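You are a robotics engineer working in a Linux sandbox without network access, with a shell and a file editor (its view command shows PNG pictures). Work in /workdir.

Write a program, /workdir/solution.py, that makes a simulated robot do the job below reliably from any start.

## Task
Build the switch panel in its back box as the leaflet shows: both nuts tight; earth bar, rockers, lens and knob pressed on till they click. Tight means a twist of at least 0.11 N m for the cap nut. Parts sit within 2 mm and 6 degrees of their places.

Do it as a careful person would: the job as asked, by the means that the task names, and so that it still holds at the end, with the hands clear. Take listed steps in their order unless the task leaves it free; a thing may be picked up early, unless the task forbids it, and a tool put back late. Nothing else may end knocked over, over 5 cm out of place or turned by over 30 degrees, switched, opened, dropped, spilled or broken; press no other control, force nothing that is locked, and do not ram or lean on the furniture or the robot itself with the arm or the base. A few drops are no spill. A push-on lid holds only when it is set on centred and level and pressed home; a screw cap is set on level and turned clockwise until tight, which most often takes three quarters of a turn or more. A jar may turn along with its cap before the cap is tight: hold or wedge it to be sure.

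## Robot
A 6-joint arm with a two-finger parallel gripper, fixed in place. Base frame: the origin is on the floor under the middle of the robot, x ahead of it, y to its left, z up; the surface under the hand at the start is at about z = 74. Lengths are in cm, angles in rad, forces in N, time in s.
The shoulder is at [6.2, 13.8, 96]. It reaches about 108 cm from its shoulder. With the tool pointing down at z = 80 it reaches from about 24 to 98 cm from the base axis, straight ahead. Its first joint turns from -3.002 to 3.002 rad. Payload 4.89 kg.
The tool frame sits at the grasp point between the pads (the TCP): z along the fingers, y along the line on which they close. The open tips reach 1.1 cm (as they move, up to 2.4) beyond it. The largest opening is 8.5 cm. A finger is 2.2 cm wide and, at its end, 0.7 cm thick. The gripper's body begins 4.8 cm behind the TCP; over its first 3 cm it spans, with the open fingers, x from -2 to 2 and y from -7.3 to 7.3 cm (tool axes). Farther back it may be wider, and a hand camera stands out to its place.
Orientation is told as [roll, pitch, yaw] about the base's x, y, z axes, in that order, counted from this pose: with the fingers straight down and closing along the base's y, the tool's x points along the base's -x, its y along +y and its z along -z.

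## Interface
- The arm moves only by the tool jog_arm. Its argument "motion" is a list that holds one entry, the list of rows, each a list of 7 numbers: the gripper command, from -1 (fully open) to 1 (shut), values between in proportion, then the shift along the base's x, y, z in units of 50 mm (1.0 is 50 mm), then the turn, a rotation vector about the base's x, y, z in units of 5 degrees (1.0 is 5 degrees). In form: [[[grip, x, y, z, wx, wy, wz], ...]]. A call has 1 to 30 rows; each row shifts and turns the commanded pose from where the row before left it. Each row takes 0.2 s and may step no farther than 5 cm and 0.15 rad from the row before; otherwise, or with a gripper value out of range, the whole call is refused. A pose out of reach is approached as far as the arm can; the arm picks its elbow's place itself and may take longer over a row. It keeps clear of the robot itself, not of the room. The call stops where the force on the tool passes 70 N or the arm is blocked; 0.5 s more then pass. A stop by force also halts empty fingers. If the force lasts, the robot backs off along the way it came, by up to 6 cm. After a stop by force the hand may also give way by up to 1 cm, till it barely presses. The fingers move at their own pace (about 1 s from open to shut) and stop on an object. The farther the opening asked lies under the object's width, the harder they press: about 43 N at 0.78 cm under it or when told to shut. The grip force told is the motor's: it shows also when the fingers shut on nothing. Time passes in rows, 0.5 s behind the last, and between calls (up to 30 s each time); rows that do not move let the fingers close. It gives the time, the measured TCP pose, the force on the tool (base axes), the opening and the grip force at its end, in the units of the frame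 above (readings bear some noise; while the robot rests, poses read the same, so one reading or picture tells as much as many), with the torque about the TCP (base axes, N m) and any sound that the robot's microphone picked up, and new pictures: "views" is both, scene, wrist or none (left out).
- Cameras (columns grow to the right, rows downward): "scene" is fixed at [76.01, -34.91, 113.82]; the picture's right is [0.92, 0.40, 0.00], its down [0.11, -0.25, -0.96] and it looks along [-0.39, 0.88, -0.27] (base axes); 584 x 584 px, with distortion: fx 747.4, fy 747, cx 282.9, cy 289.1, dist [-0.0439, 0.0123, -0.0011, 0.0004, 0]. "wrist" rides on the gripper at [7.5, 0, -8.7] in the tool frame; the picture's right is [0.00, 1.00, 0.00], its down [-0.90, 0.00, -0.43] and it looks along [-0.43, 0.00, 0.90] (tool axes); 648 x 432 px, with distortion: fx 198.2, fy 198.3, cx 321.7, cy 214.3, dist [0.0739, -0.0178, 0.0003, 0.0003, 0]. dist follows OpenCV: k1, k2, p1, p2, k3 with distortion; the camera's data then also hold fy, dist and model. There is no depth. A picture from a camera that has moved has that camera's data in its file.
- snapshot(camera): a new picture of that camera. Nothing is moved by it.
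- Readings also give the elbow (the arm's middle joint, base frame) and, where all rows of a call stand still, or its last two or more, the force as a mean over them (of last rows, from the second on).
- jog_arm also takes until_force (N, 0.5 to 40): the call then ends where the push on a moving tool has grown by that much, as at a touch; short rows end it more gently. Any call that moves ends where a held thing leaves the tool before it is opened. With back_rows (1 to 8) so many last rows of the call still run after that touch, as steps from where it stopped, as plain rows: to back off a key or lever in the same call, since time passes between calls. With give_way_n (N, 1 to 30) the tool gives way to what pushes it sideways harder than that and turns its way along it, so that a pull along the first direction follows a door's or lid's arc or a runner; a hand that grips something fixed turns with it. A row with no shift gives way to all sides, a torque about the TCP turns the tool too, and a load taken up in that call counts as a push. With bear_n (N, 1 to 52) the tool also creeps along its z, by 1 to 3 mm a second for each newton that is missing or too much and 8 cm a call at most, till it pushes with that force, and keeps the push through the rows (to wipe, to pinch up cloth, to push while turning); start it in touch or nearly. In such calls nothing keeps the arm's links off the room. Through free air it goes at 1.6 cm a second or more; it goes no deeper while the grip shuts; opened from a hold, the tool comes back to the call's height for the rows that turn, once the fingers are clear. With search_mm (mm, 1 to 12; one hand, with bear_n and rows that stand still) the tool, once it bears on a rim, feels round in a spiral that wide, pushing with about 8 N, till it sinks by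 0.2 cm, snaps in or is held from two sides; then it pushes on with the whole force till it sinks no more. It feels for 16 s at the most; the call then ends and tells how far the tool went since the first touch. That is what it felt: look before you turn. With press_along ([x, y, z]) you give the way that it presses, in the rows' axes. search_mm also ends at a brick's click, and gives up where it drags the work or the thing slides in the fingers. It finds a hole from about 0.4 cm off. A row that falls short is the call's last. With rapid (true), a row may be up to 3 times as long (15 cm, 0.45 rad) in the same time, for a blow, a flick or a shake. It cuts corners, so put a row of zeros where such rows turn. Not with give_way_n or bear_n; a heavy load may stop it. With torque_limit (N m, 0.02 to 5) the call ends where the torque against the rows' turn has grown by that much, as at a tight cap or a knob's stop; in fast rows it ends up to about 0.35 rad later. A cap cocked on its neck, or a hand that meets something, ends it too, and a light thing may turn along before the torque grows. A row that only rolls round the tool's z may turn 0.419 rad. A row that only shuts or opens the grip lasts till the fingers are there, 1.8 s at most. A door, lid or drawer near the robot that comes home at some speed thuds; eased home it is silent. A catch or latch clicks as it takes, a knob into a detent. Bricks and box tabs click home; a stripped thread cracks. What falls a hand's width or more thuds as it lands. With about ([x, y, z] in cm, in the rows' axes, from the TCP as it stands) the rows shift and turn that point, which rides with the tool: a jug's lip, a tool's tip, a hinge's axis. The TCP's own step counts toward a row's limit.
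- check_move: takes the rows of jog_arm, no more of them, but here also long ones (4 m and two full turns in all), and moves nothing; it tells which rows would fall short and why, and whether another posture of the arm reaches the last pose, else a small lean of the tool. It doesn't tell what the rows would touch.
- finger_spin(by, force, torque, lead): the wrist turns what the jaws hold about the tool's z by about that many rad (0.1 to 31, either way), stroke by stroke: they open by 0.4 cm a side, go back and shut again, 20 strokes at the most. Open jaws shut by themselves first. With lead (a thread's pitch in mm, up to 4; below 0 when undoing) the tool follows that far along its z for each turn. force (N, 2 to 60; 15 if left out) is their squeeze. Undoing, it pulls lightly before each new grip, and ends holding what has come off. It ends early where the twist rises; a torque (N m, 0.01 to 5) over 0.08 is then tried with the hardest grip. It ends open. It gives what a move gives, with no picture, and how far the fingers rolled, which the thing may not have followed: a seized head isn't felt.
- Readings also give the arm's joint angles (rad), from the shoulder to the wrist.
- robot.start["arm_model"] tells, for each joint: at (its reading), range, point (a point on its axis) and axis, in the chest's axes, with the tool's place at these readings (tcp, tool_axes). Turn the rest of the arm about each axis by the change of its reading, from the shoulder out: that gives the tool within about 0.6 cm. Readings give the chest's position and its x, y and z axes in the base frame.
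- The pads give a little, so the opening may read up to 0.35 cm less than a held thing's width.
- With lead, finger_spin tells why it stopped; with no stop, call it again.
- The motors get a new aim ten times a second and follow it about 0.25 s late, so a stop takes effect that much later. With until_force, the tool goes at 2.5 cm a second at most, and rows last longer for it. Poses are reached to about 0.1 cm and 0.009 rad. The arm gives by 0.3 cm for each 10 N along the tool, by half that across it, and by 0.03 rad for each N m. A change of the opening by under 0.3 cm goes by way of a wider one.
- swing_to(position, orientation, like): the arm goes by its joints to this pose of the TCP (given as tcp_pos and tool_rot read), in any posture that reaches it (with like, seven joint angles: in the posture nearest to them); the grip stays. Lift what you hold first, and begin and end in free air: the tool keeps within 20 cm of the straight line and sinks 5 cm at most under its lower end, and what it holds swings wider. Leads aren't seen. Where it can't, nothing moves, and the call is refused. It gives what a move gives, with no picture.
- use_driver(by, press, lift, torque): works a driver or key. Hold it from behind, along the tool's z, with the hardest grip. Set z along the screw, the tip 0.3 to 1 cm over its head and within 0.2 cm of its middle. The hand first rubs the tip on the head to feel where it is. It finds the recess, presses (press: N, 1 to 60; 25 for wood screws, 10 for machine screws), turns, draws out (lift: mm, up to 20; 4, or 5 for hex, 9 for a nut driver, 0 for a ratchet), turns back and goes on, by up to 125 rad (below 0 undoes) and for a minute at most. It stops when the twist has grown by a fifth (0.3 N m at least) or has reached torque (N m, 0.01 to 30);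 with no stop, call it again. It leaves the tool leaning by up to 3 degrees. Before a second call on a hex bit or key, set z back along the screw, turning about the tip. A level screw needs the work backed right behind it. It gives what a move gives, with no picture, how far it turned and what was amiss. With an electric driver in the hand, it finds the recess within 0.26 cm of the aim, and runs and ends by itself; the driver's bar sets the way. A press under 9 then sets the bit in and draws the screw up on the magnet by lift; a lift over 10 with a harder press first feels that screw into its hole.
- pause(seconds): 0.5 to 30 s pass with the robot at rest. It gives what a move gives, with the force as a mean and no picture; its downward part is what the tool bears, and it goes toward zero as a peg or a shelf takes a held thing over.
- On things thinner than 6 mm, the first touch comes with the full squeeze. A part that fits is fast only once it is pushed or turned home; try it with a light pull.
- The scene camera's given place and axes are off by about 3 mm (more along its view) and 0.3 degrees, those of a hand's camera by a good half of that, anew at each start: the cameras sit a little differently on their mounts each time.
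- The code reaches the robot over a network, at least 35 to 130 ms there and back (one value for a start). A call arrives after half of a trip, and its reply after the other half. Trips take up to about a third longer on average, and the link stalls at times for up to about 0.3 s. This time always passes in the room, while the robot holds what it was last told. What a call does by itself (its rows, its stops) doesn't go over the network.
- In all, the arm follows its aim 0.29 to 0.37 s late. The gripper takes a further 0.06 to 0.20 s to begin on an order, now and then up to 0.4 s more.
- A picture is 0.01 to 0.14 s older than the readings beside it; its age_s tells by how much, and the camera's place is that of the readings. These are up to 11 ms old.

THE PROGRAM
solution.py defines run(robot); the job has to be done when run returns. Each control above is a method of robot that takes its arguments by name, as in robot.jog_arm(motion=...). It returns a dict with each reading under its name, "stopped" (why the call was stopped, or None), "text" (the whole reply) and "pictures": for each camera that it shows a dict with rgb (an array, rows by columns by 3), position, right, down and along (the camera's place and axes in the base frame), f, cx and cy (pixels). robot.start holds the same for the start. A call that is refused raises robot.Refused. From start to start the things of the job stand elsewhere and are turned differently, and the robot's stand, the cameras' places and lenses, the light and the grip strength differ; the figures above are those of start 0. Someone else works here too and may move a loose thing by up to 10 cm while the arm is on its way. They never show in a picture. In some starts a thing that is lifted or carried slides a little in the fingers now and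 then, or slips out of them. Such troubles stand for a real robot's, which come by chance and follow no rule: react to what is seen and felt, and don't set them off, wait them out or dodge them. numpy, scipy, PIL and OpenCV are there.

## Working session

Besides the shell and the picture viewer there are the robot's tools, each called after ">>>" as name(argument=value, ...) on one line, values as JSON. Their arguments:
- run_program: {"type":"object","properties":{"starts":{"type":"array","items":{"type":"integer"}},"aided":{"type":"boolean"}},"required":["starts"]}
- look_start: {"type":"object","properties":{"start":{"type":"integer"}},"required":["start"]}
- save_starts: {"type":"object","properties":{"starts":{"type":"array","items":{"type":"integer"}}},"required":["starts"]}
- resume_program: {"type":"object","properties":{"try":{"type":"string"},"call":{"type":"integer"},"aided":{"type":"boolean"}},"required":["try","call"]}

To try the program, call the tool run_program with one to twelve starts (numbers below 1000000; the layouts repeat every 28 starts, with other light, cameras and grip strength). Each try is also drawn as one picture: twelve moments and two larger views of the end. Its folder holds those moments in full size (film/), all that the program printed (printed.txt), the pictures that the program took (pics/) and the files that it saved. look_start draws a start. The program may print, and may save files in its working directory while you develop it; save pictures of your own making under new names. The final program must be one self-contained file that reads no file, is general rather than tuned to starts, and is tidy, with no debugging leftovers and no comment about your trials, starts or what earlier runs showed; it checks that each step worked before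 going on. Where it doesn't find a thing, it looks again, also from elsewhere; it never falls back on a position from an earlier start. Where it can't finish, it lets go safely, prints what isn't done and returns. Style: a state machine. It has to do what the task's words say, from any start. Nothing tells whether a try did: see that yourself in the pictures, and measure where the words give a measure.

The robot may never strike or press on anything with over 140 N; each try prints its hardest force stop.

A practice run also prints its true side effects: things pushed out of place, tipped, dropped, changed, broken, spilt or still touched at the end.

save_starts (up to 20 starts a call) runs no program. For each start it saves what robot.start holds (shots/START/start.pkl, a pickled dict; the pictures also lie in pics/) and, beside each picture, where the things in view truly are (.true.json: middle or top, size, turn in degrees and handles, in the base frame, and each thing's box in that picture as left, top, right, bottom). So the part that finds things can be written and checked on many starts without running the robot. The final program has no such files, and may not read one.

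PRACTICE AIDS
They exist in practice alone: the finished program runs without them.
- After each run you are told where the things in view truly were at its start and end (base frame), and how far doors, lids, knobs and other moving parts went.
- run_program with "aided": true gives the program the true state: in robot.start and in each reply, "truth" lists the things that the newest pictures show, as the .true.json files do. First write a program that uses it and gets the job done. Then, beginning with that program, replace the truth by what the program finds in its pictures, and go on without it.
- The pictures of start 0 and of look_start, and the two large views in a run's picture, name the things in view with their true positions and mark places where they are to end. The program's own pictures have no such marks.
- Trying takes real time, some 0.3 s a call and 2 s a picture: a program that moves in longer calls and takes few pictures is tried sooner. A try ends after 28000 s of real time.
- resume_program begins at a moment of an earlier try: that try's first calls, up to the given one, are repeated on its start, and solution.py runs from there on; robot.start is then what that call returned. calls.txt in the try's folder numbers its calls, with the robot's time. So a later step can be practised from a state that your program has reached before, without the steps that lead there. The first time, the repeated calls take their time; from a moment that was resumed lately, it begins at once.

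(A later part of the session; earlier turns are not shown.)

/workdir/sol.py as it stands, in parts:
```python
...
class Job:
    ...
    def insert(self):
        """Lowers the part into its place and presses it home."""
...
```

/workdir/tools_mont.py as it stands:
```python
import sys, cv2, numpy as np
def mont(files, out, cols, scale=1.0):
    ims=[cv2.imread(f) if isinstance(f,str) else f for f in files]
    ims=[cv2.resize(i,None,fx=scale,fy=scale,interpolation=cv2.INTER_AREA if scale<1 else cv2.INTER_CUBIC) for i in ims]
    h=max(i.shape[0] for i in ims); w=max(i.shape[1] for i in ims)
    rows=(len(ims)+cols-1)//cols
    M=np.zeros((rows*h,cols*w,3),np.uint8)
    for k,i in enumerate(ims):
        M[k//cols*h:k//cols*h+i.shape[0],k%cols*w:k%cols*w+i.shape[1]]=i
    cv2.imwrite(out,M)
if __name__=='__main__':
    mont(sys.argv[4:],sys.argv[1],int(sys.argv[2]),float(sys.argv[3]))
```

```bash
cd /workdir; cat src/g_job.py hook.py dev.py build.sh
```

```text
# ---------------------------------------------------------------- the job

class State(Enum):
    LOCATE = auto()
    SURVEY = auto()
    CHOOSE = auto()
    APPROACH = auto()
    SEARCH = auto()
    GRASP = auto()
    PARK = auto()
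    CARRY = auto()
    INSERT = auto()
    TIGHTEN = auto()
    RELEASE = auto()
    INSPECT = auto()
    GIVE_UP = auto()
    DONE = auto()


GOOD_SCORE = 0.25


class Job:
    def __init__(self, robot):
        self.robot, self.arm = robot, Arm(robot)
        self.steps = [(kind, slot) for kind in LEAFLET for slot in kind.slots]
        self.box = self.bench = None
        self.loose, self.fitted = [], []
        self.part = self.hold = self.opening = None
        self.held = None        # the part's pose in the tool frame
        self.calibrated = False
        self.tries = Counter()

    def run(self):
        state = State.LOCATE
        while state is not State.DONE:
            self.tries[state] += 1
            state = getattr(self, state.name.lower())()

    # ------------------------------------------------------------ helpers

    def around(self):
        """Everything known, except the part in work."""
        return [thing for thing in [self.box] + self.fitted + self.loose if thing is not self.part]

    def over_box(self, x, y, z, yaw=0.0, tilt=0.0):
        """A tool pose in the box's frame; with no yaw the camera is on the robot's side."""
        return tool_pose(apply(self.box.pose, (x, y, z)), heading(self.box.pose) + np.pi / 2 + yaw, tilt)

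    def place(self, height):
        """The pose of the part in work at its place, with its underside at a height."""
        return self.box.pose @ flat(self.steps[0][1], 0, height)

    def travel(self, goal, opening=None):
        arm = self.arm
        arm.opening = arm.opening if opening is None else opening
        if self.held is None:
            points, gap = hand_points(round(min(arm.width, OPEN), 1), round(arm.opening, 1)), 2.0
        else:
            part = apply(self.held, skin(self.part.kind.shape.bounds(), 0.6))
            points, gap = np.vstack([hand_points(self.hold.width), part]), 1.0
        hub = apply(self.box.pose, (0, -12, 12))
        path = self.bench.route(arm.pose, goal, points, self.around(), gap, hub)
        return path is not None and arm.follow(path)

    def look_from(self, x, y, z, yaw=0.0, tilt=0.0):
        """A picture from a pose over the bench, or from as near to it as there is room and reach."""
        heights = self.bench.heights(self.around(), 1.0)
        for share in np.linspace(1, 0, 25):
            pose = self.over_box(x * share, y * share - 12 * (1 - share), z, yaw, tilt)
            if reachable(pose, 1.5) and self.bench.overlap(heights, pose, hand_points(OPEN)) < -1.5:
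                self.travel(pose, OPEN)
                break
        return self.arm.look()

    def holding(self):
        return -0.4 < self.arm.width - self.hold.width < 0.25

    def sight(self, view, reach):
        """The part in work as a picture shows it, where it was or within reach of there; else None."""
        kind, others = self.part.kind, self.around()
        thing = refit(kind, self.part.pose, [view], others)
        if thing.score > 0.38 and apart(thing.pose, self.part.pose) < 0.35:
            return thing
        found = find(kind, [view], Chart(self.part.pose, reach, reach, 0.15), others, 3)
        found = [thing for thing in found if thing.score > 0.35]
        return max(found, key=lambda thing: thing.score - 0.01 * apart(thing.pose, self.part.pose), default=None)

    def stayed(self, seen):
        """Takes over the part's pose as seen; tells whether that is where it was thought to be."""
        before, kind = self.part.pose, self.part.kind
        yaw = 0.0 if kind.round else wrap(heading(seen.pose) - heading(before), np.pi)
        self.part.pose = flat(*seen.pose[:3, 3], heading(before) + yaw)
        return apart(before, seen.pose) < 0.45 and abs(yaw) < 0.1

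    # ------------------------------------------------------------ states

    def locate(self):
        """Finds the box with the fixed camera, or by turning the hand camera round the base."""
        arm = self.arm
        scene = View(self.robot.snapshot(camera='scene')['pictures']['scene'])
        guesses = [facing_robot(pose) for pose, _ in box_guesses(scene, flat(55, 0, TABLE), 55, 100)[:1]]
        for guess in guesses + [flat(70 * np.cos(a), 70 * np.sin(a), TABLE, a - np.pi / 2) for a in (0, 0.7, -0.7)]:
            self.box = Thing(BOX, guess)
            lookout = next((pose for pose in (self.over_box(0, -back, 30) for back in range(8, 60, 2))
                            if reachable(pose, 2)), arm.pose)
            arm.move(lookout, 3.5)
            view = arm.look()
            for pose, _ in box_guesses(view, guess, 36, 30):
                pose, support = fit_edges(BOX.shape, facing_robot(pose), [view], reaches=(0.8, 0.5, 0.3, 0.2, 0.1))
                if support > 0.55:
                    self.box.pose = pose
                    self.bench = Bench(pose, [view], [self.box])
                    self.overview = view
                    return State.SURVEY
        print('The back box was not found.')
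        return State.GIVE_UP

    def survey(self):
        """Looks over the whole bench and lists the loose parts. The first time, it also measures the box."""
        if self.tries[State.SURVEY] > 4:
            return State.GIVE_UP
        shift = 5 * (self.tries[State.SURVEY] - 1)
        self.part = None
        views = [self.look_from(x, y, 22, tilt=tilt) for x, y, tilt in (
            (-26, -12, 0), (shift, -12, 0), (26 + shift, -12, 0), (26, 6, 0.25), (-shift, 6, 0.25), (-26, 6, 0.25))]
        if not self.calibrated:
            views += [self.look_from(x, y, 9.5, yaw, tilt) for x, y, yaw, tilt in (
                (-3, 0, np.pi / 2, 0), (0, 3, 0, 0), (0, 0, 0, 0.5), (3, 0, -np.pi / 2, 0))] + [self.overview]
            self.box.pose, support = fit_edges(BOX.shape, self.box.pose, views, calibrate=True,
                                               reaches=(0.45, 0.4, 0.3, 0.2, 0.12) + (0.06,) * 4)
            if support < 0.6:
                return State.SURVEY
            self.arm.mount, self.calibrated = inverse(views[0].given) @ views[0].pose, True
        middle, half = np.mean(self.bench.ends), np.ptp(self.bench.ends) / 2
        chart = Chart(self.box.pose @ flat(middle, self.bench.front + 25), half, 26)
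        self.loose = []
        for kind in PLAINEST_FIRST:
            count = sum(wanted is kind for wanted, _ in self.steps)
            if count:
                found = find(kind, views, chart, self.around(), count + 2)
                self.loose += [thing for thing in found[:count] if thing.score > GOOD_SCORE]
        self.bench = Bench(self.box.pose, views, self.around())
        return State.CHOOSE

    def choose(self):
        """Picks the part for the next step and a hold on it."""
        if not self.steps:
            return State.INSPECT
        if self.tries[State.CHOOSE] > 14:
            return State.GIVE_UP
        kind = self.steps[0][0]
        parts = sorted((thing for thing in self.loose if thing.kind is kind), key=lambda thing: -thing.score)
        if not parts:
            return State.SURVEY
        near = sorted((thing for thing in self.loose if thing not in parts and apart(thing.pose, parts[0].pose) < 14),
                      key=lambda thing: apart(thing.pose, parts[0].pose))
        for part, fitting in [(part, True) for part in parts] + [(part, False) for part in parts + near]:
            self.part = part
            choice = (choose_hold(self.bench, part, self.around(), fitting_holds(kind)) if fitting
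                      else choose_moving_hold(self.bench, part, self.around()))
            if choice:
                self.hold, self.opening = choice
                return State.APPROACH
        print(f'There is no room to take the {kind.name}.')
        return State.SURVEY

    def approach(self):
        """Goes over the part and looks whether it is still there."""
        hover = raised(self.hold.tool(self.part.pose), hover_height(self.part.kind, self.hold))
        if not self.travel(hover, self.opening):
            self.arm.rise(2)
            return State.SEARCH
        seen = self.sight(self.arm.look(), 12)
        if seen is None:
            return State.SEARCH
        return State.GRASP if self.stayed(seen) else State.CHOOSE

    def search(self):
        """Looks for a part that is not where it was, from higher up and from other sides."""
        x, y = apply(inverse(self.box.pose), self.part.pose[:3, 3])[:2]
        for back, aside in ((0, 0), (-8, 7), (7, -7)):
            seen = self.sight(self.look_from(x + aside, y + back, 17), 22)
            if seen:
                self.stayed(seen)
                return State.CHOOSE
        return State.SURVEY

    def grasp(self):
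        """Goes down around the part, looks once more and shuts the fingers."""
        arm, tool = self.arm, self.hold.tool(self.part.pose)
        height = hover_height(self.part.kind, self.hold)
        arm.settle(raised(tool, height), 0.12, 0.012)
        if not arm.feel(tool, 4, 0.25):
            arm.settle(tool, 0.15, 0.015)
            seen = self.sight(arm.look(), 3)
            if seen and self.stayed(seen):
                arm.grip(SHUT)
                if self.holding():
                    self.held = centred(inverse(arm.pose) @ self.part.pose, self.part.kind, self.hold)
                    return State.CARRY if self.hold.fitting else State.PARK
                arm.grip(self.opening)
        arm.rise(height)
        return State.APPROACH if self.tries[State.GRASP] % 3 else State.SEARCH

    def park(self):
        """Sets the held part down where it can be taken up well."""
        arm = self.arm
        self.part.pose = arm.pose @ self.held
        place = parking_place(self.bench, self.part, self.held, self.hold.width, self.around())
        if place is None:
            return State.GIVE_UP
        tool = place @ inverse(self.held)
        self.travel(raised(tool, 1.2))
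        if not self.holding():
            return self.lost()
        arm.feel(raised(tool, -0.6), 3, 0.12)
        self.let_go(1.2)
        self.part.pose = place
        arm.rise(hover_height(self.part.kind, self.hold))
        return State.CHOOSE

    def let_go(self, play):
        self.arm.ease()
        self.arm.grip(self.hold.width + play)
        self.held = None

    def lost(self):
        print(f'The {self.part.kind.name} slipped out of the fingers.')
        self.part.pose = flat(*self.arm.pose[:2, 3], TABLE)
        self.held = None
        self.arm.grip(self.opening)
        return State.SEARCH

    def fitting_tool(self, height):
        """The tool pose that brings the held part over its place."""
        tools = [self.place(height) @ flat(0, 0, 0, yaw - self.hold.yaw) @ inverse(self.held) for yaw in (0, np.pi)]
        return min(tools, key=lambda tool: abs(posture(tool)[2]))

    def carry(self):
        """Brings the part over its place and looks how it lies in the fingers."""
        arm, kind = self.arm, self.part.kind
        self.travel(self.fitting_tool(max(kind.entry, 4.2) + 0.8))
        if not self.holding():
            return self.lost()
        self.check_held(arm.look())
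        return State.INSERT

    def check_held(self, view):
        pass

    def height_left(self):
        return (self.arm.pose @ self.held)[2, 3] - self.place(self.part.kind.seat)[2, 3]

    def insert(self):
        """Lowers the part into its place and presses it home."""
        arm, kind = self.arm, self.part.kind
        above = self.fitting_tool(kind.entry + 0.4)
        arm.settle(self.fitting_tool(max(kind.entry, 4.2) + 0.4), 0.15)
        arm.move(above, 0.6)
        arm.settle(above)
        arm.clicks = 0
        arm.feel(raised(arm.pose, -self.height_left() - 0.4), 3, 0.12)
        self.note('touch')
        allowed = 0.65 if kind is NUT else 0.15
        if kind is not NUT:
            arm.press(10 if kind.clicks else 6)
            self.note('pressed')
        if self.height_left() > allowed:
            arm.press(12, search_mm=3)
            self.note('searched')
        if not self.holding():
            return self.lost()
        if self.height_left() > allowed:
            arm.rise(kind.entry - kind.seat + 1 - self.height_left())
            return State.CARRY if self.tries[State.INSERT] % 2 else State.PARK
        return State.TIGHTEN if kind is NUT else State.RELEASE

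    def note(self, word):
        pass

    def tighten(self):
        arm = self.arm
        arm.ease()
        for _ in range(6):
            text = arm.spin(20, 0.16, 0.8)
            print(text[text.find('chest axes'):][60:], arm.reply['stopped'], self.height_left())
            if arm.reply['stopped']:
                break
        return State.RELEASE

    def release(self):
        """Lets go, and looks whether the part sits in its place."""
        arm, kind = self.arm, self.part.kind
        self.let_go(0.6 if kind is BAR else 1.0)
        arm.rise(5.5 if kind is BAR else 3.0)
        self.check_seated(arm.look())
        self.part.pose = self.place(kind.seat)
        self.loose.remove(self.part)
        self.fitted.append(self.part)
        self.steps.pop(0)
        self.tries.clear()
        return State.CHOOSE

    def check_seated(self, view):
        pass

    def inspect(self):
        self.part = None
        self.look_from(0, 0, 14)
        return State.DONE

    def give_up(self):
        print('Not done: ' + ', '.join(kind.name for kind, _ in self.steps))
        return State.DONE


def centred(held, kind, hold):
    """The pose in the tool frame that a part takes as the fingers shut on it."""
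    if not kind.round:
        across = held[:3, :3] @ (-np.sin(hold.yaw), np.cos(hold.yaw), 0)
        held = frame(held[:3, 3], turn(np.cross(across, (0, 1, 0))) @ held[:3, :3])
    return frame((0, -apply(held, (hold.x, hold.y, 0))[1], 0)) @ held


def run(robot):
    Job(robot).run()


# ---- development hooks
import pickle, time, traceback
np.set_printoptions(suppress=True, linewidth=200)
LOG = []
def _d(a, b):
    d = inverse(a) @ b
    return '%s %s' % (d[:3, 3].round(2), np.degrees(Rotation.from_matrix(d[:3, :3]).as_rotvec()).round(1))
class Spy:
    def __init__(s, rb): s.rb = rb; s.start = rb.start; s.Refused = rb.Refused; s.n = 0; s.truth = None
    def __getattr__(s, k):
        f = getattr(s.rb, k)
        def g(**kw):
            r = f(**kw); s.n += 1
            if r.get('truth'): s.truth = r['truth']
            h = [l for l in r['text'].splitlines() if l.startswith('heard')]
            if r['stopped'] or h: print('   [%d] %s F%s w%.2f %s' % (s.n, str(r['stopped'])[:110], r['ft_force'], r['width'], h))
            return r
        return g
class Dev(Job):
    def __init__(s, robot):
        super().__init__(robot); look = s.arm.look
        def spy():
            v = look()
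            LOG.append(dict(n=robot.n, state=s.now, tool=v.tool, width=v.width, mount=s.arm.mount, held=s.held, truth=robot.truth,
                            part=s.part and (s.part.kind.name, s.part.pose), box=s.box.pose, slot=s.steps[0][1] if s.steps else None,
                            known=[(t.kind.name, t.pose) for t in s.around()]))
            return v
        s.arm.look = spy
        for st in State:
            n = st.name.lower()
            if hasattr(s, n): setattr(s, n, s.wrap(n, getattr(s, n)))
    def wrap(s, n, f):
        def g():
            s.now = n; r = f()
            if n == 'survey':
                print('box', s.box.pose[:3, 3].round(2), np.degrees(heading(s.box.pose)).round(2), 'mount', _d(np.eye(4), s.arm.mount), [(t.kind.name[:3], round(float(t.score), 2)) for t in s.loose])
            if n == 'choose' and r is State.APPROACH:
                h = s.hold; print('[%d] t%.0f %s @%s %s' % (s.robot.n, s.arm.reply['t'], s.part.kind.name, apply(s.bench.back, s.part.pose[:3, 3])[:2].round(1), 'fit' if h.fitting else 'MOVE w%.1f tilt %.2f' % (h.width, h.tilt)), s.opening)
            elif (n, r.name) not in (('approach', 'GRASP'), ('grasp', 'CARRY'), ('carry', 'INSERT'), ('insert', 'RELEASE'), ('release', 'CHOOSE')): print('  [%d] %s -> %s' % (s.robot.n, n, r.name))
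            return r
        return g
    def note(s, word):
        print('   %s left %.2f off %s F%s' % (word, s.height_left(), (inverse(s.place(0)) @ s.arm.pose @ s.held)[:2, 3].round(2), s.arm.reply['ft_force']))
    def check_held(s, v):
        p = v.tool @ s.held; q, sup = fit_edges(s.part.kind.shape, p, [v], ANY_WAY); print('   held w%.2f' % s.arm.width, _d(p, q), round(sup, 2))
    def check_seated(s, v):
        p = s.place(s.part.kind.seat); q, sup = fit_edges(s.part.kind.shape, p, [v], (0, 1, 2), others=s.around()); print('   seat', _d(p, q), round(sup, 2))
def run(robot):
    t = time.time(); spy = Spy(robot)
    try: Dev(spy).run()
    except Exception: traceback.print_exc(); print(traceback.format_exc())
    pickle.dump(LOG, open('log.pkl', 'wb'))
    print('calls', spy.n, 'real %.0f' % (time.time() - t), 'cpu %.0f' % time.process_time())
import json,glob,pickle,cv2,numpy as np,time
import sol
from sol import *
from tools_mont import mont
CAM_IN_TOOL=None
def pic(f):
    d=json.load(open(f+'.json')); d['rgb']=cv2.imread(f+'.png')[...,::-1].copy(); return d
def mount_nominal(s):
    st=pickle.load(open('shots/%d/start.pkl'%(s%28),'rb')); v=View(st['pictures']['wrist'])
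    T=frame(st['tcp_pos'],Rotation.from_euler('xyz',st['tool_rot']).as_matrix()@HAND_DOWN); return inverse(T)@v.given
def view(f,s,width=8.5,mount=np.eye(4)):
    v=View(pic(f),None,width,mount); v.tool=v.given@inverse(mount_nominal(s)); return v
def survey_files(s): return [f[:-4] for f in sorted(glob.glob('runs/008_start%d/pics/*_wrist.png'%s))][1:]
SS=(2,3,5,8,14,15,19,20,22,23,25,26)
NAMES={'dimmer module':DIMMER,'earth bar':BAR,'lamp module':LAMP,'rocker':ROCKER,'switch module':SWITCH,'lamp lens':LENS,'cap nut':NUT,'outlet module':OUTLET,'dimmer knob':KNOB,'module grid':GRID,'cover plate':COVER}
def things(T): return [Thing(NAMES[t['name']],flat(*t['centre'][:2],t['foot_top_z'][0],np.radians(t['yaw']))) for t in T]
def truth(s):
    out=[]
    for c in ('scene','wrist'):
        T=json.load(open('shots/%d/pics/000_%s.true.json'%(s,c))); T=T if isinstance(T,list) else T['things']
        for t in things(T):
            if not any(apart(t.pose,o.pose)<.2 for o in out): out.append(t)
    return out
PAL=dict(bench=(90,140,190),white=(255,255,255),cream=(255,240,120),grey=(130,130,130),black=(0,0,0),blue=(0,0,255),orange=(255,130,0),red=(255,0,0),green=(0,180,0),brass=(150,255,0),wood=(140,80,20))
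def labels(v):
    o=sum(v.colour(n)[...,None]*np.array(c) for n,c in PAL.items())+(1-v.colour(*PAL))[...,None].clip(0)*np.array((255,0,255))
    return o[...,::-1].clip(0,255).astype(np.uint8)
def bgr(v): return v.image[...,::-1].astype(np.uint8).copy()
KINDS={k.name:k for k in LEAFLET+(BOX,)}
def log(run):
    L=pickle.load(open('runs/%s/log.pkl'%run,'rb'))
    F=sorted(glob.glob('runs/%s/pics/*_wrist.png'%run),key=lambda f:int(f.split('/')[-1].split('_')[0]))[1:]
    if len(F)!=len(L): print('pics',len(F),'log',len(L))
    for e,f in zip(L,F): e['run']=run; e['f']=f[:-4]
    return L
def lview(e): return View(pic(e['f']),e['tool'],e['width'],e['mount'])
def lknown(e): return [Thing(KINDS[n],p) for n,p in e['known']]
def crop(v,kind,pose,half=60,sc=3,text='',also=None,lab=False):
    im=cv2.resize(labels(v) if lab else (255*(bgr(v)/255.)**.75).astype(np.uint8),None,fx=sc,fy=sc,interpolation=cv2.INTER_CUBIC)
    for ps,col in ((also,(0,255,0)),(pose,(0,0,255))):
        if ps is None: continue
        W=apply(ps,kind.shape.edges(apply(inverse(ps),v.eye))[0]); P=v.project(W[v.shows(W)])
        for q in P: cv2.circle(im,tuple(((q+.5)*sc).astype(int).tolist()),1,col,-1)
    h=half*sc; c=(v.project(apply(pose,(0,0,kind.face[2]/2)))*sc).astype(int).clip(h,np.array(im.shape[1::-1])-h); im=im[c[1]-h:c[1]+h,c[0]-h:c[0]+h].copy()
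    cv2.putText(im,text,(3,14),0,.5,(0,255,255),1); return im
def dd(a,b):
    d=inverse(a)@b; return '%s %s'%(d[:3,3].round(2),np.degrees(Rotation.from_matrix(d[:3,:3]).as_rotvec()).round(1))
np.set_printoptions(suppress=True,linewidth=200)
#!/bin/bash
cd /workdir; cat src/[a-z]_*.py > sol.py; cat sol.py hook.py > solution.py
```

```bash
cd /workdir; cat runs/009_start0/printed.txt | cut -c1-220 | head -150; ls runs/009_start0; cat tmp/t11.py; cat tmp/pfit.py; cat tmp/t5.py
```

```text
  [3] locate -> SURVEY
box [39.3  64.71 74.  ] -44.98 mount [ 0.07 -0.16 -0.05] [ 0.  -0.2 -0.1] [('gri', 0.82), ('cov', 0.94), ('lam', 0.3), ('out', 0.44), ('swi', 0.65), ('swi', 0.6), ('dim', 0.58), ('ear', 0.57), ('roc', 0.83), ('roc', 0.61
  [23] survey -> CHOOSE
[23] t54 earth bar @[32.1  6.8] fit 2.9
   held w1.27 [-0.04 -0.    0.33] [ 0.3 -1.8 -0. ] 0.98
   [44] stopped in row 12: the force on the tool changed by as much as was asked; the commanded pose now lies on the r F[-0.4, -0.9, 1.2] w1.27 []
   touch left 0.11 off [-0.05 -0.08] F[-0.4, -0.9, 1.2]
   [45] None F[-1.5, -2.4, 8.8] w1.27 ['heard: snap']
   pressed left 0.00 off [-0.04 -0.09] F[-1.5, -2.4, 8.8]
   seat [ 0.16 -0.05  0.65] [0. 0. 0.] 0.9
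[49] t129 grid @[  0.1 -11.6] fit 7.4
   held w5.81 [-0.01 -0.04  0.02] [-0.4 -0.  -0.1] 0.94
   [64] stopped in row 28: the force on the tool changed by as much as was asked; the commanded pose now lies on the r F[-0.9, 0.6, 0.9] w5.81 []
   touch left -0.01 off [-0.05  0.01] F[-0.9, 0.6, 0.9]
   pressed left -0.01 off [-0.05  0.01] F[-0.7, -1.7, 5.9]
   seat [-0.01  0.05  0.02] [0. 0. 0.] 0.84
[69] t164 switch @[-20.  -15.6] fit 5.4
  [76] grasp -> APPROACH
   held w3.80 [-0.15 -0.03  0.15] [ 0.4 -1.7  0.5] 0.77
   [93] stopped in row 8: the force on the tool changed by as much as was asked; the commanded pose now lies on the ro F[0.6, 0.2, -1.4] w3.80 []
   touch left 1.79 off [ 0.   -0.14] F[0.6, 0.2, -1.4]
   pressed left 1.79 off [ 0.04 -0.05] F[-1.0, -0.6, 6.7]
   [95] stopped in row 8: it sank and bears again, or is held from two sides; the commanded pose is now the measured o F[-0.3, 0.0, 0.5] w3.80 []
   searched left -0.01 off [-0.11 -0.02] F[-0.3, 0.0, 0.5]
   seat [ 0.18 -0.02  0.3 ] [0. 0. 0.] 0.59
[98] t213 switch @[-26.3  -5.8] fit 5.4
  [104] grasp -> APPROACH
  [109] grasp -> APPROACH
   held w3.82 [0.04 0.02 0.15] [-0.6  1.8  0.2] 0.82
   [132] stopped in row 23: the force on the tool changed by as much as was asked; the commanded pose now lies on the r F[0.2, 0.5, 0.4] w3.82 []
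   touch left 0.02 off [0.02 0.04] F[0.2, 0.5, 0.4]
   pressed left -0.00 off [0.03 0.04] F[-0.7, -1.2, 6.3]
   seat [0.09 0.1  0.02] [0. 0. 0.] 0.75
  [137] choose -> SURVEY
box [39.3  64.71 74.  ] -44.98 mount [ 0.07 -0.16 -0.05] [ 0.  -0.2 -0.1] [('cov', 0.92), ('out', 0.54), ('swi', 0.54), ('dim', 0.59), ('roc', 0.82), ('roc', 0.76), ('roc', 0.63), ('len', 0.75), ('kno', 0.56), ('cap', 0.
  [149] survey -> CHOOSE
[149] t305 switch @[  0.2 -18.8] fit 5.4
  [155] grasp -> APPROACH
   held w3.79 [-0.11  0.01  0.23] [ 0.5 -1.7  1.2] 0.77
   [173] stopped in row 23: the force on the tool changed by as much as was asked; the commanded pose now lies on the r F[0.7, 0.2, 0.4] w3.79 []
   touch left 0.00 off [-0.08 -0.01] F[0.7, 0.2, 0.4]
   pressed left -0.01 off [-0.07 -0.  ] F[-1.1, -1.0, 5.1]
   seat [0.07 0.05 0.14] [0. 0. 0.] 0.67
[178] t384 outlet @[-21.    1.4] fit 5.4
  [184] grasp -> APPROACH
  [190] grasp -> APPROACH
  [195] grasp -> SEARCH
  [197] search -> CHOOSE
[197] t419 outlet @[-21.    1.4] fit 5.4
  [203] grasp -> APPROACH
  [209] grasp -> APPROACH
  [214] grasp -> SEARCH
  [216] search -> CHOOSE
[216] t456 outlet @[-21.    1.4] fit 5.4
  [222] grasp -> APPROACH
  [228] grasp -> APPROACH
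  [233] grasp -> SEARCH
  [235] search -> CHOOSE
[235] t492 outlet @[-21.    1.4] fit 5.4
  [241] grasp -> APPROACH
  [247] grasp -> APPROACH
  [252] grasp -> SEARCH
  [254] search -> CHOOSE
[254] t528 outlet @[-21.    1.4] fit 5.4
  [260] grasp -> APPROACH
  [265] grasp -> APPROACH
  [270] grasp -> SEARCH
  [272] search -> CHOOSE
[272] t563 outlet @[-21.    1.4] fit 5.4
  [279] grasp -> APPROACH
   held w3.81 [-0.01  0.    0.16] [-0.4  2.6 -0. ] 0.85
   [291] stopped in row 23: the force on the tool changed by as much as was asked; the commanded pose now lies on the r F[0.3, 0.4, 0.9] w3.81 []
   touch left 0.01 off [-0.03 -0.01] F[0.3, 0.4, 0.9]
   pressed left -0.00 off [-0.04  0.01] F[-0.5, -0.8, 4.2]
   seat [0.05 0.02 0.07] [0. 0. 0.] 0.74
[296] t608 dimmer @[-29.   16.6] MOVE w2.5 tilt 0.52 4.1
  [303] grasp -> PARK
   [305] stopped in row 14: the force on the tool changed by as much as was asked; the commanded pose now lies on the r F[0.1, -0.5, 0.6] w2.48 []
  [307] park -> CHOOSE
[307] t633 dimmer @[-20.4   7.8] fit 5.4
   held w3.77 [-0.13 -0.03  0.27] [0.2 0.1 0.5] 0.72
   [324] stopped in row 24: the force on the tool changed by as much as was asked; the commanded pose now lies on the r F[-0.3, 0.9, 0.5] w3.77 []
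   touch left 0.02 off [0.02 0.  ] F[-0.3, 0.9, 0.5]
   pressed left 0.01 off [ 0.01 -0.01] F[0.0, -0.8, 5.9]
   seat [ 0.11  0.02 -0.05] [0. 0. 0.] 0.86
  [329] choose -> SURVEY
box [39.3  64.71 74.  ] -44.98 mount [ 0.07 -0.16 -0.05] [ 0.  -0.2 -0.1] [('cov', 0.92), ('roc', 0.83), ('roc', 0.81), ('roc', 0.68), ('len', 0.77), ('kno', 0.45), ('cap', 0.74), ('cap', 0.67)]
  [341] survey -> CHOOSE
  [341] choose -> SURVEY
box [39.3  64.71 74.  ] -44.98 mount [ 0.07 -0.16 -0.05] [ 0.  -0.2 -0.1] [('cov', 0.92), ('lam', 0.33), ('roc', 0.82), ('roc', 0.76), ('roc', 0.63), ('len', 0.76), ('kno', 0.57), ('cap', 0.71), ('cap', 0.69)]
  [353] survey -> CHOOSE
[353] t746 lamp @[-19.   -6.6] fit 5.4
  [358] grasp -> APPROACH
  [364] grasp -> APPROACH
  [369] grasp -> SEARCH
  [371] search -> CHOOSE
[371] t798 lamp @[-19.   -6.6] fit 5.4
  [376] grasp -> APPROACH
  [383] grasp -> APPROACH
  [388] grasp -> SEARCH
  [390] search -> CHOOSE
[390] t833 lamp @[-19.   -6.6] fit 5.4
  [396] grasp -> APPROACH
  [402] grasp -> APPROACH
  [407] grasp -> SEARCH
  [409] search -> CHOOSE
[409] t869 lamp @[-19.   -6.6] fit 5.4
  [414] grasp -> APPROACH
  [419] grasp -> APPROACH
  [424] grasp -> SEARCH
  [426] search -> CHOOSE
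[426] t902 lamp @[-19.   -6.6] fit 5.4
  [432] grasp -> APPROACH
  [438] grasp -> APPROACH
  [443] grasp -> SEARCH
  [445] search -> CHOOSE
[445] t938 lamp @[-19.   -6.6] fit 5.4
  [452] grasp -> APPROACH
  [457] grasp -> APPROACH
  [464] grasp -> SEARCH
  [466] search -> CHOOSE
[466] t976 lamp @[-19.   -6.6] fit 5.4
  [471] grasp -> APPROACH
  [477] grasp -> APPROACH
  [484] grasp -> SEARCH
  [486] search -> CHOOSE
[486] t1013 lamp @[-19.   -6.6] fit 5.4
   held w3.78 [0.13 0.07 0.33] [0.1 0.1 0.2] 0.7
   [497] stopped in row 24: the force on the tool changed by as much as was asked; the commanded pose now lies on the r F[-0.2, 0.5, 0.4] w3.78 []
   touch left 0.00 off [ 0.01 -0.02] F[-0.2, 0.5, 0.4]
   pressed left -0.01 off [ 0.01 -0.02] F[-1.2, 1.5, 4.0]
   seat [-0.12  0.   -0.31] [0. 0. 0.] 0.71
[502] t1045 cover @[-1.1 10.4] fit 6.6
   held w5.82 [ 0.04  0.04 -0.15] [-0.4 -1.5 -0.1] 0.94
   [519] stopped in row 20: the force on the tool changed by as much as was asked; the commanded pose now lies on the r F[0.1, -0.6, 0.6] w5.82 []
   touch left -0.01 off [ 0.02 -0.01] F[0.1, -0.6, 0.6]
   pressed left -0.02 off [0.02 0.  ] F[0.7, -1.0, 5.0]
   seat [0.04 0.08 0.01] [0. 0. 0.] 0.96
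[524] t1082 cap nut @[16.1 -2.2] fit 3.1
   held w1.46 [ 0.05  0.1  -0.1 ] [ 1.5 -0.3 -0. ] 0.9
   [538] stopped in row 9: the force on the tool changed by as much as was asked; the commanded pose now lies on the ro F[-0.3, -0.2, 0.1] w1.46 []
   touch left 0.51 off [-0.09  0.  ] F[-0.3, -0.2, 0.1]
  [538] insert -> TIGHTEN
0]]
fingers rolled: 19.722
strokes: 7 None 0.3011805286027851
0]]
fingers rolled: 15.708
strokes: 6 None 0.2406724451403761
   [541] the twist at the wrist rose to the torque asked for F[-0.2, 0.4, 0.4] w2.24 []
calls.txt
film
film.png
log.pkl
pics
printed.txt
solution.py
import sys; sys.path.insert(0,'.')
from dev import *
L=log('009_start0'); o=[]; seen=set()
for e in L:
    if e['state'] in('grasp',) and (e['part'][0],round(e['part'][1][0,3])) not in seen:
        seen.add((e['part'][0],round(e['part'][1][0,3])))
        v=lview(e); k=KINDS[e['part'][0]]; p=e['part'][1]; K=lknown(e)
        q,sup=fit_edges(k.shape,p,[v],(0,1) if k.round else ON_BENCH,others=K); like=likeness(Thing(k,q),[v],K)
        print(e['n'],k.name,dd(p,q),'%.2f %.2f'%(sup,like)); o+=[crop(v,k,q,50,2,'%d'%e['n']),crop(v,k,q,50,2,lab=True)]
mont(o,'tmp/m.png',8,1)
import sys; sys.path.insert(0,'.')
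from dev import *
def pfit(build,par,groups,free,reaches=(.15,.1,.08,.06,.06,.06,.06)):
    par=dict(par); poses=[g[0] for g in groups]
    for reach in reaches:
        rows=[];res=[];w=[]; n=len(free)
        for gi,(p0,views,others,arg) in enumerate(groups):
            pose=poses[gi]; sh=build(par,arg); D=[]
            for f in free:
                q=dict(par); q[f]+=1e-5; D.append((build(q,arg).points-sh.points)/1e-5)
            for v in views:
                eye=apply(inverse(pose),v.eye); W=apply(pose,sh.points); ok=~sh.hides(sh.points,eye,-.02)&v.shows(W)
                for o in others: ok&=~o.kind.shape.hides(apply(inverse(o.pose),W),apply(inverse(o.pose),v.eye),.03)
                if ok.sum()<5: continue
                P=sh.points[ok]; px=v.project(W[ok]); t=v.project(apply(pose,P+.01*sh.tangents[ok]))-px; nr=t[:,::-1]*(1,-1)/np.linalg.norm(t,axis=1,keepdims=True)
                off,g=v.edge_offsets(px,nr,max(1.3,reach*200/np.linalg.norm(eye))); J=np.zeros((len(P),n+3*len(groups)))
                for k in range(n): J[:,k]=((v.project(apply(pose,P+1e-4*D[k][ok]))-px)*nr).sum(1)/1e-4
                for k,a in enumerate((0,1,5)): J[:,n+3*gi+k]=((v.project(apply(pose@nudge(np.eye(6)[a]*1e-4),P))-px)*nr).sum(1)/1e-4
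                rows.append(J); res.append(off); w.append(np.where(g>4,g.clip(None,30)/30,0))
        J,r,w=map(np.concatenate,(rows,res,w)); t=w
        for _ in range(6):
            x=np.linalg.solve(J.T@(J*t[:,None])+20*np.eye(J.shape[1]),J.T@(r*t)); l=r-J@x; t=w/(1+(l/.4)**2)
        for k,f in enumerate(free): par[f]+=x[k]
        for gi in range(len(groups)): a=x[n+3*gi:][:3]; poses[gi]=poses[gi]@nudge(np.r_[a[:2],0,0,0,a[2]])
    print('support %.2f'%np.mean((abs(l)<.6)&(w>0)),{f:round(float(par[f]),3) for f in free}); return par,poses
def groups(runs,kinds):
    G=[]
    for run in runs:
        L=log(run); S=[lview(e) for e in L[1:11]]
        for v in S: v.pose=v.given@L[-1]['mount']
        done={}
        for e in L:
            if e['state'] in('approach','grasp') and KINDS[e['part'][0]] in kinds:
                key=next((k for k in done if np.hypot(*(np.array(k)-e['part'][1][:2,3]))<.5),tuple(e['part'][1][:2,3])); d=done.setdefault(key,[None,[],lknown(e),KINDS[e['part'][0]]])
                if len(d[1])<2: d[1].append(lview(e)); d[0]=e['part'][1]
        for d in done.values():
            k=d[3]; near=[v for v in nearest_views(S,Thing(k,d[0]),4) if fit_edges(k.shape,d[0],[v],reaches=(.1,))[1]>.4]
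            G.append((d[0],d[1]+near,[t for t in d[2] if apart(t.pose,d[0])<15],k))
    return G
def module(p,k):
    s=Shape().rectangle(p['tx'],p['ty'],p['tz']).posts(p['hx'],p['hy'],2.1,3.3).solid(p['tx'],p['ty'],1.8,p['tz']).solid(p['hx'],p['hy'],1.8,3.28)
    s.rectangle(p['fx'],p['fy'],p['fz']).solid(p['fx'],p['fy'],p['fz'],2.0)
    for a in(-1,1): s.line((-1.25,a*p['gy'],p['gz']),(1.25,a*p['gy'],p['gz']))
    s.rectangle(p['bx'],p['by'],p['bz']).posts(p['lx'],p['ly'],.2,1.8).solid(p['lx'],p['ly'],.25,1.8).solid(p['bx'],p['by'],p['bz'],1.8)
    if k is SWITCH: s.rectangle(p['qx'],p['qy'],3.4)
    if k is OUTLET: s.circle(.2,3.4,y=-.95).circle(.2,3.4).circle(.2,3.4,y=.95)
    if k is DIMMER: s.rod(.3,3.4,4.4).circle(p['dr'],3.4)
    if k is LAMP: s.rod(.58,3.4,4.1).circle(p['br'],3.4)
    return s
if __name__=='__main__':
    G=groups(['009_start0'],(SWITCH,OUTLET,DIMMER,LAMP))
    B=pickle.load(open('tmp/B.pkl','rb'))
    P=dict(tx=1.19,ty=1.83,tz=3.38,hx=1.25,hy=1.9,fx=1.25,fy=2.21,fz=1.8,gy=2.2,gz=2.02,bx=1.0,by=1.55,bz=.1,lx=1.03,ly=1.6,qx=.68,qy=1.09,dr=.29,br=.58)
    par,poses=pfit(module,P,G,[f for f in P if f not in('gz',)])
    for g,q in zip(G,poses): print(g[3].name,len(g[1]),dd(g[0],q),[dd(q,fit_edges(module(par,g[3]),q,[v],others=g[2])[0])[:13] for v in g[1][:2]])
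import sys; sys.path.insert(0,'.')
from dev import *
np.set_printoptions(suppress=True,linewidth=200)
B=pickle.load(open('tmp/B.pkl','rb'))
for s in [int(a) for a in sys.argv[1:]]:
    F=survey_files(s); p,m=B[s]; V=[view(f,s,mount=m) for f in F[:7]]; T=truth(s); t0=time.time()
    known=[Thing(BOX,p)]; chart=Chart(p@flat(3,-3),45,25); line='%d: '%s
    for kind in PLAINEST_FIRST:
        n=len(kind.slots); f=find(kind,V,chart,known,n+3); known+=f[:n]; line+=kind.name[:4]+' '
        for k,t in enumerate(f[:n+1]):
            g=min((x for x in T if x.kind is kind),key=lambda x:apart(x.pose,t.pose)); d=apart(g.pose,t.pose); a=0 if kind.round else abs(np.degrees(wrap(heading(g.pose)-heading(t.pose),np.pi)))
            if k<n: line+='%.2f*%.2f%s '%(t.like,t.support,'' if d<.22 and a<4 else ' !!(%.1f,%.0f)'%(d,a))
            else: line+='[%.2f] '%t.score
    print(line,'%.0fs'%(time.time()-t0),flush=True)
```

View /workdir/start0/pics/000_scene.png

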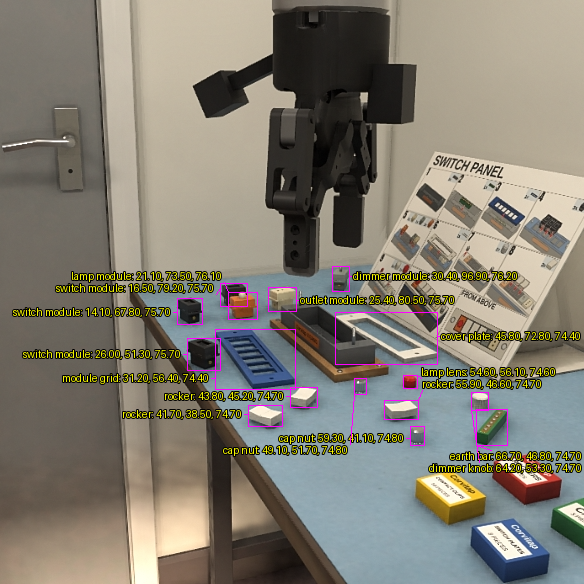

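```bash
cd /workdir; cat tools_mont.py; cat > tmp/leaf.py <<'EOF'
import sys; sys.path.insert(0,'.')
from dev import *
o=[]
for s in range(28):
    im=cv2.imread('shots/%d/pics/000_scene.png'%s); o.append(cv2.putText(cv2.resize(im,(292,292),interpolation=cv2.INTER_AREA),str(s),(5,20),0,.7,(0,0,255),2))
mont(o,'tmp/m.png',7,1)
EOF
python3 tmp/leaf.py; ls runs/008_start2/pics | head -30
```

```text
import sys, cv2, numpy as np
def mont(files, out, cols, scale=1.0):
    ims=[cv2.imread(f) if isinstance(f,str) else f for f in files]
    ims=[cv2.resize(i,None,fx=scale,fy=scale,interpolation=cv2.INTER_AREA if scale<1 else cv2.INTER_CUBIC) for i in ims]
    h=max(i.shape[0] for i in ims); w=max(i.shape[1] for i in ims)
    rows=(len(ims)+cols-1)//cols
    M=np.zeros((rows*h,cols*w,3),np.uint8)
    for k,i in enumerate(ims):
        M[k//cols*h:k//cols*h+i.shape[0],k%cols*w:k%cols*w+i.shape[1]]=i
    cv2.imwrite(out,M)
if __name__=='__main__':
    mont(sys.argv[4:],sys.argv[1],int(sys.argv[2]),float(sys.argv[3]))
000_scene.json
000_scene.png
000_wrist.json
000_wrist.png
002_wrist.json
002_wrist.png
003_wrist.json
003_wrist.png
005_wrist.json
005_wrist.png
006_wrist.json
006_wrist.png
007_wrist.json
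007_wrist.png
009_wrist.json
009_wrist.png
010_wrist.json
010_wrist.png
013_wrist.json
013_wrist.png
014_wrist.json
014_wrist.png
016_wrist.json
016_wrist.png
018_wrist.json
018_wrist.png
023_wrist.json
023_wrist.png
027_wrist.json
027_wrist.png
```

View /workdir/tmp/m.png

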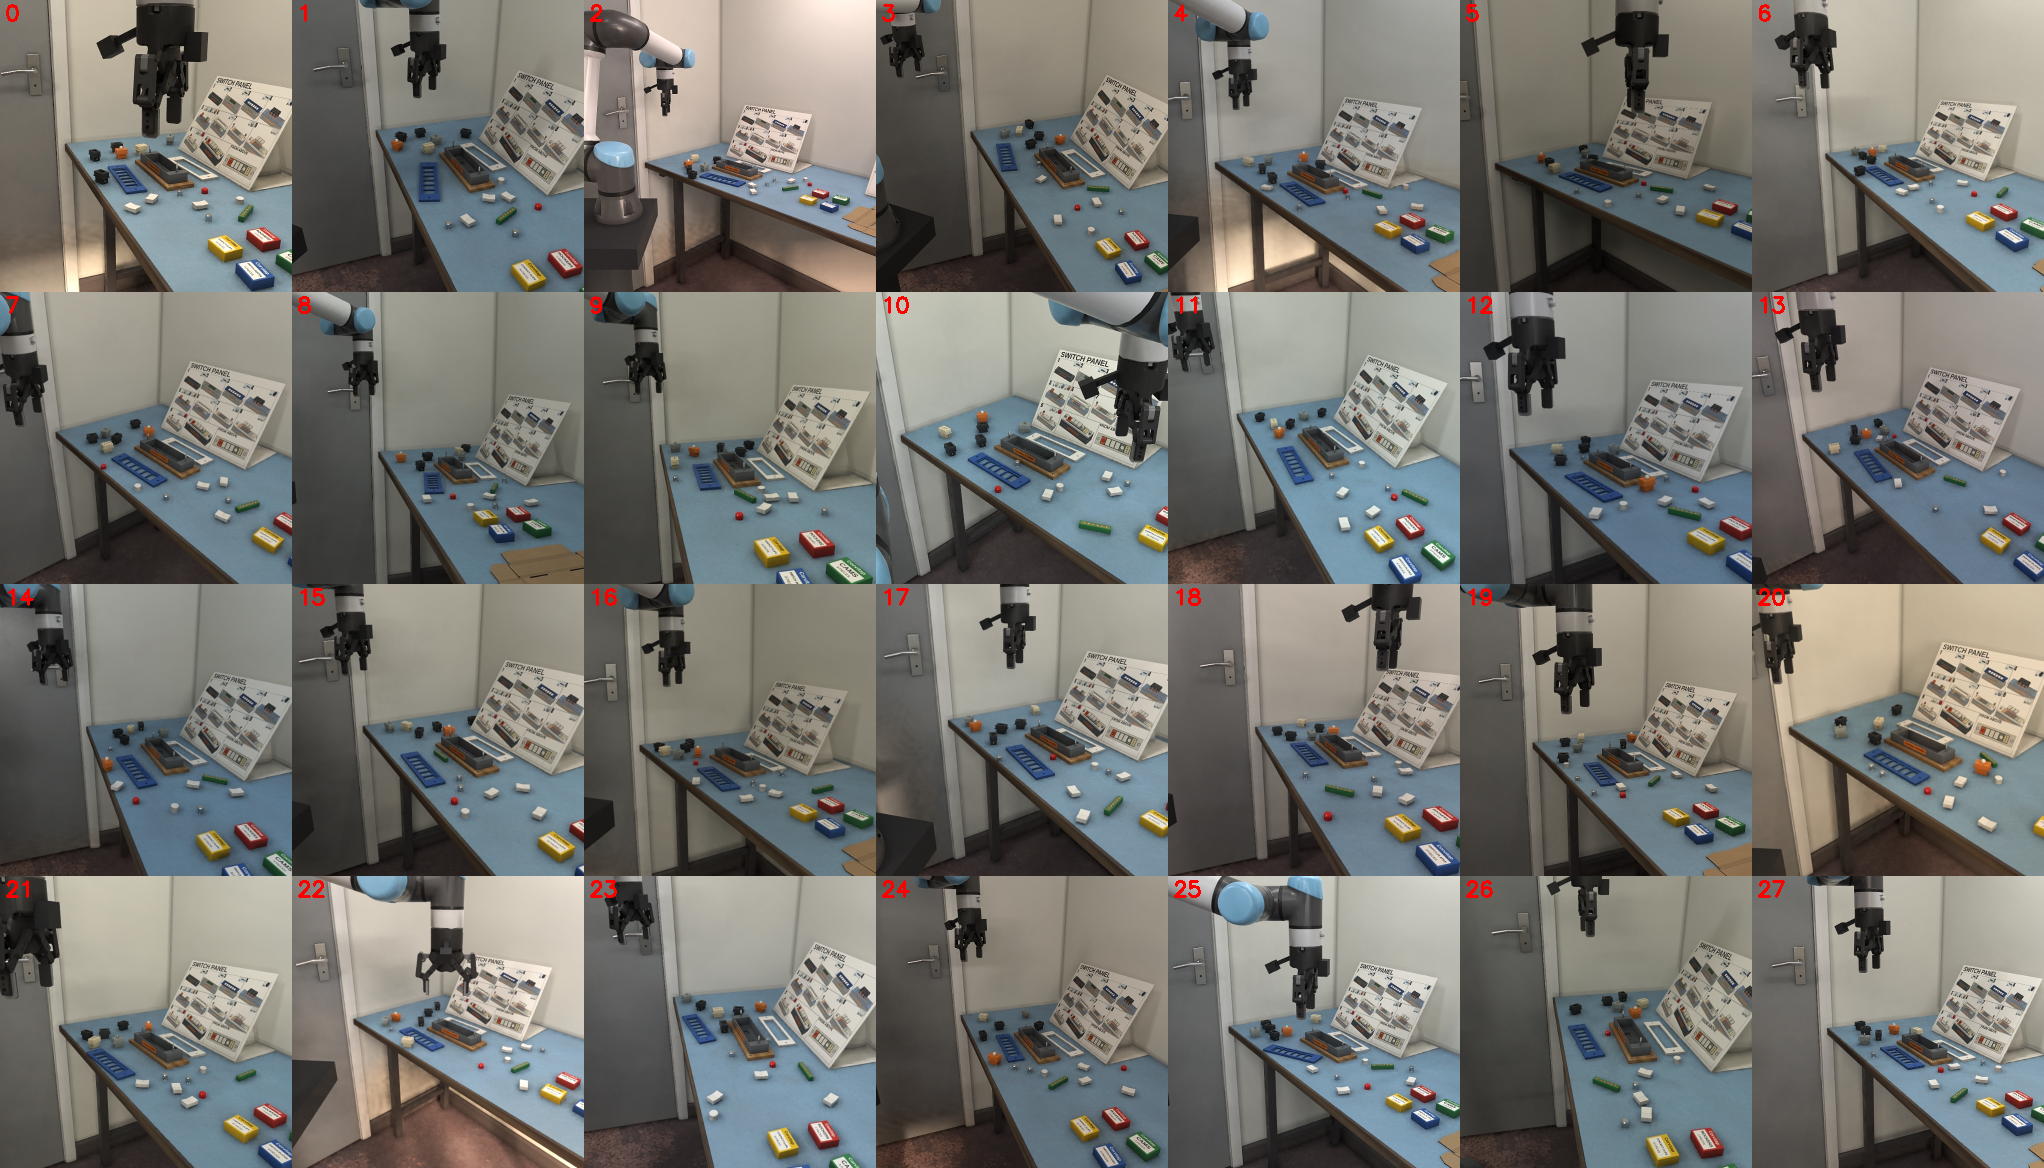

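```bash
cd /workdir; sed -n 28,50p runs/009_start0/calls.txt | cut -c1-260; tail -n +150 runs/009_start0/printed.txt | cut -c1-200 | grep -v "grasp ->\|search ->" | head -60
```

```text
28 95.1 s jog_arm
29 100.8 s jog_arm
30 100.8 s snapshot
31 102.1 s jog_arm
32 103.4 s jog_arm
33 104.7 s jog_arm
34 105.9 s jog_arm
35 107.2 s jog_arm
36 109.4 s jog_arm
37 110.7 s jog_arm
38 111.9 s jog_arm
39 113.2 s jog_arm
40 114.4 s jog_arm
41 115.7 s jog_arm
42 116.9 s jog_arm
43 118.2 s jog_arm
44 121.1 s jog_arm
45 123.4 s jog_arm
46 124.5 s jog_arm
47 126.7 s jog_arm
48 128.8 s jog_arm
49 128.8 s snapshot
50 132.4 s jog_arm
   [541] the twist at the wrist rose to the torque asked for F[-0.2, 0.4, 0.4] w2.24 []
0]]
fingers rolled: 2.269
strokes: 3
stopped: the twist at the wrist rose to the torque asked for the twist at the wrist rose to the torque asked for 0.23973908166765057
  [541] tighten -> RELEASE
   seat [-0.07 -0.02  0.19] [0. 0. 0.] 0.9
[544] t1263 cap nut @[30.9 -2.5] fit 3.1
   held w1.48 [-0.06 -0.01  0.14] [ 2.6  0.2 -0. ] 0.89
   [562] stopped in row 7: the force on the tool changed by as much as was asked; the commanded pose now lies on the ro F[-0.3, 0.6, -0.9] w1.48 []
   touch left 0.83 off [-0.06  0.11] F[-0.3, 0.6, -0.9]
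   [563] stopped in row 8: it sank and bears again, or is held from two sides; the commanded pose is now the measured o F[-1.7, -0.3, 0.5] w1.48 []
   searched left 0.57 off [0.   0.19] F[-1.7, -0.3, 0.5]
  [563] insert -> TIGHTEN
0]]
fingers rolled: 16.755
strokes: 6 None 0.4098309678239218
0]]
fingers rolled: 15.708
strokes: 6 None 0.1201259541498132
   [566] the twist at the wrist rose to the torque asked for F[0.5, 0.5, 0.5] w2.24 []
0]]
fingers rolled: 5.445
strokes: 4
stopped: the twist at the wrist rose to the torque asked for the twist at the wrist rose to the torque asked for 0.12133002147560035
  [566] tighten -> RELEASE
   seat [ 0.07  0.01 -0.16] [0. 0. 0.] 0.89
[569] t1463 rocker @[ 17.  -10.6] fit 5.0
   held w3.37 [-0.04 -0.04 -0.03] [-0.9 -1.4 -0.1] 1.0
   [584] stopped in row 8: the force on the tool changed by as much as was asked; the commanded pose now lies on the ro F[-1.5, 0.6, 1.0] w3.37 []
   touch left 0.11 off [-0.04  0.05] F[-1.5, 0.6, 1.0]
   [585] None F[-4.0, -3.6, 11.3] w3.37 ['heard: snap']
   pressed left -0.01 off [-0.04  0.02] F[-4.0, -3.6, 11.3]
   seat [ 0.04  0.07 -0.01] [0. 0. 0.] 0.98
[589] t1497 rocker @[24.6 -1. ] fit 5.0
  [592] approach -> SEARCH
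[594] t1510 rocker @[24.6 -1. ] fit 5.0
[612] t1542 rocker @[24.6 -1. ] fit 5.0
[630] t1574 rocker @[24.6 -1. ] fit 5.0
[648] t1606 rocker @[24.6 -1.1] fit 5.0
[665] t1637 rocker @[24.6 -1.1] fit 5.0
[683] t1669 rocker @[24.6 -1.1] fit 5.0
[701] t1701 rocker @[24.6 -1. ] fit 5.0
[719] t1733 rocker @[24.6 -1.1] fit 5.0
[738] t1766 rocker @[24.6 -1. ] fit 5.0
[756] t1798 rocker @[24.6 -1. ] fit 5.0
[775] t1831 rocker @[24.6 -1.1] fit 5.0
[794] t1865 rocker @[24.6 -1. ] fit 5.0
[813] t1898 rocker @[24.6 -1.1] fit 5.0
  [830] choose -> GIVE_UP
Not done: rocker, rocker, knob, lens
  [830] give_up -> DONE
calls 830 real 2099 cpu 180
```

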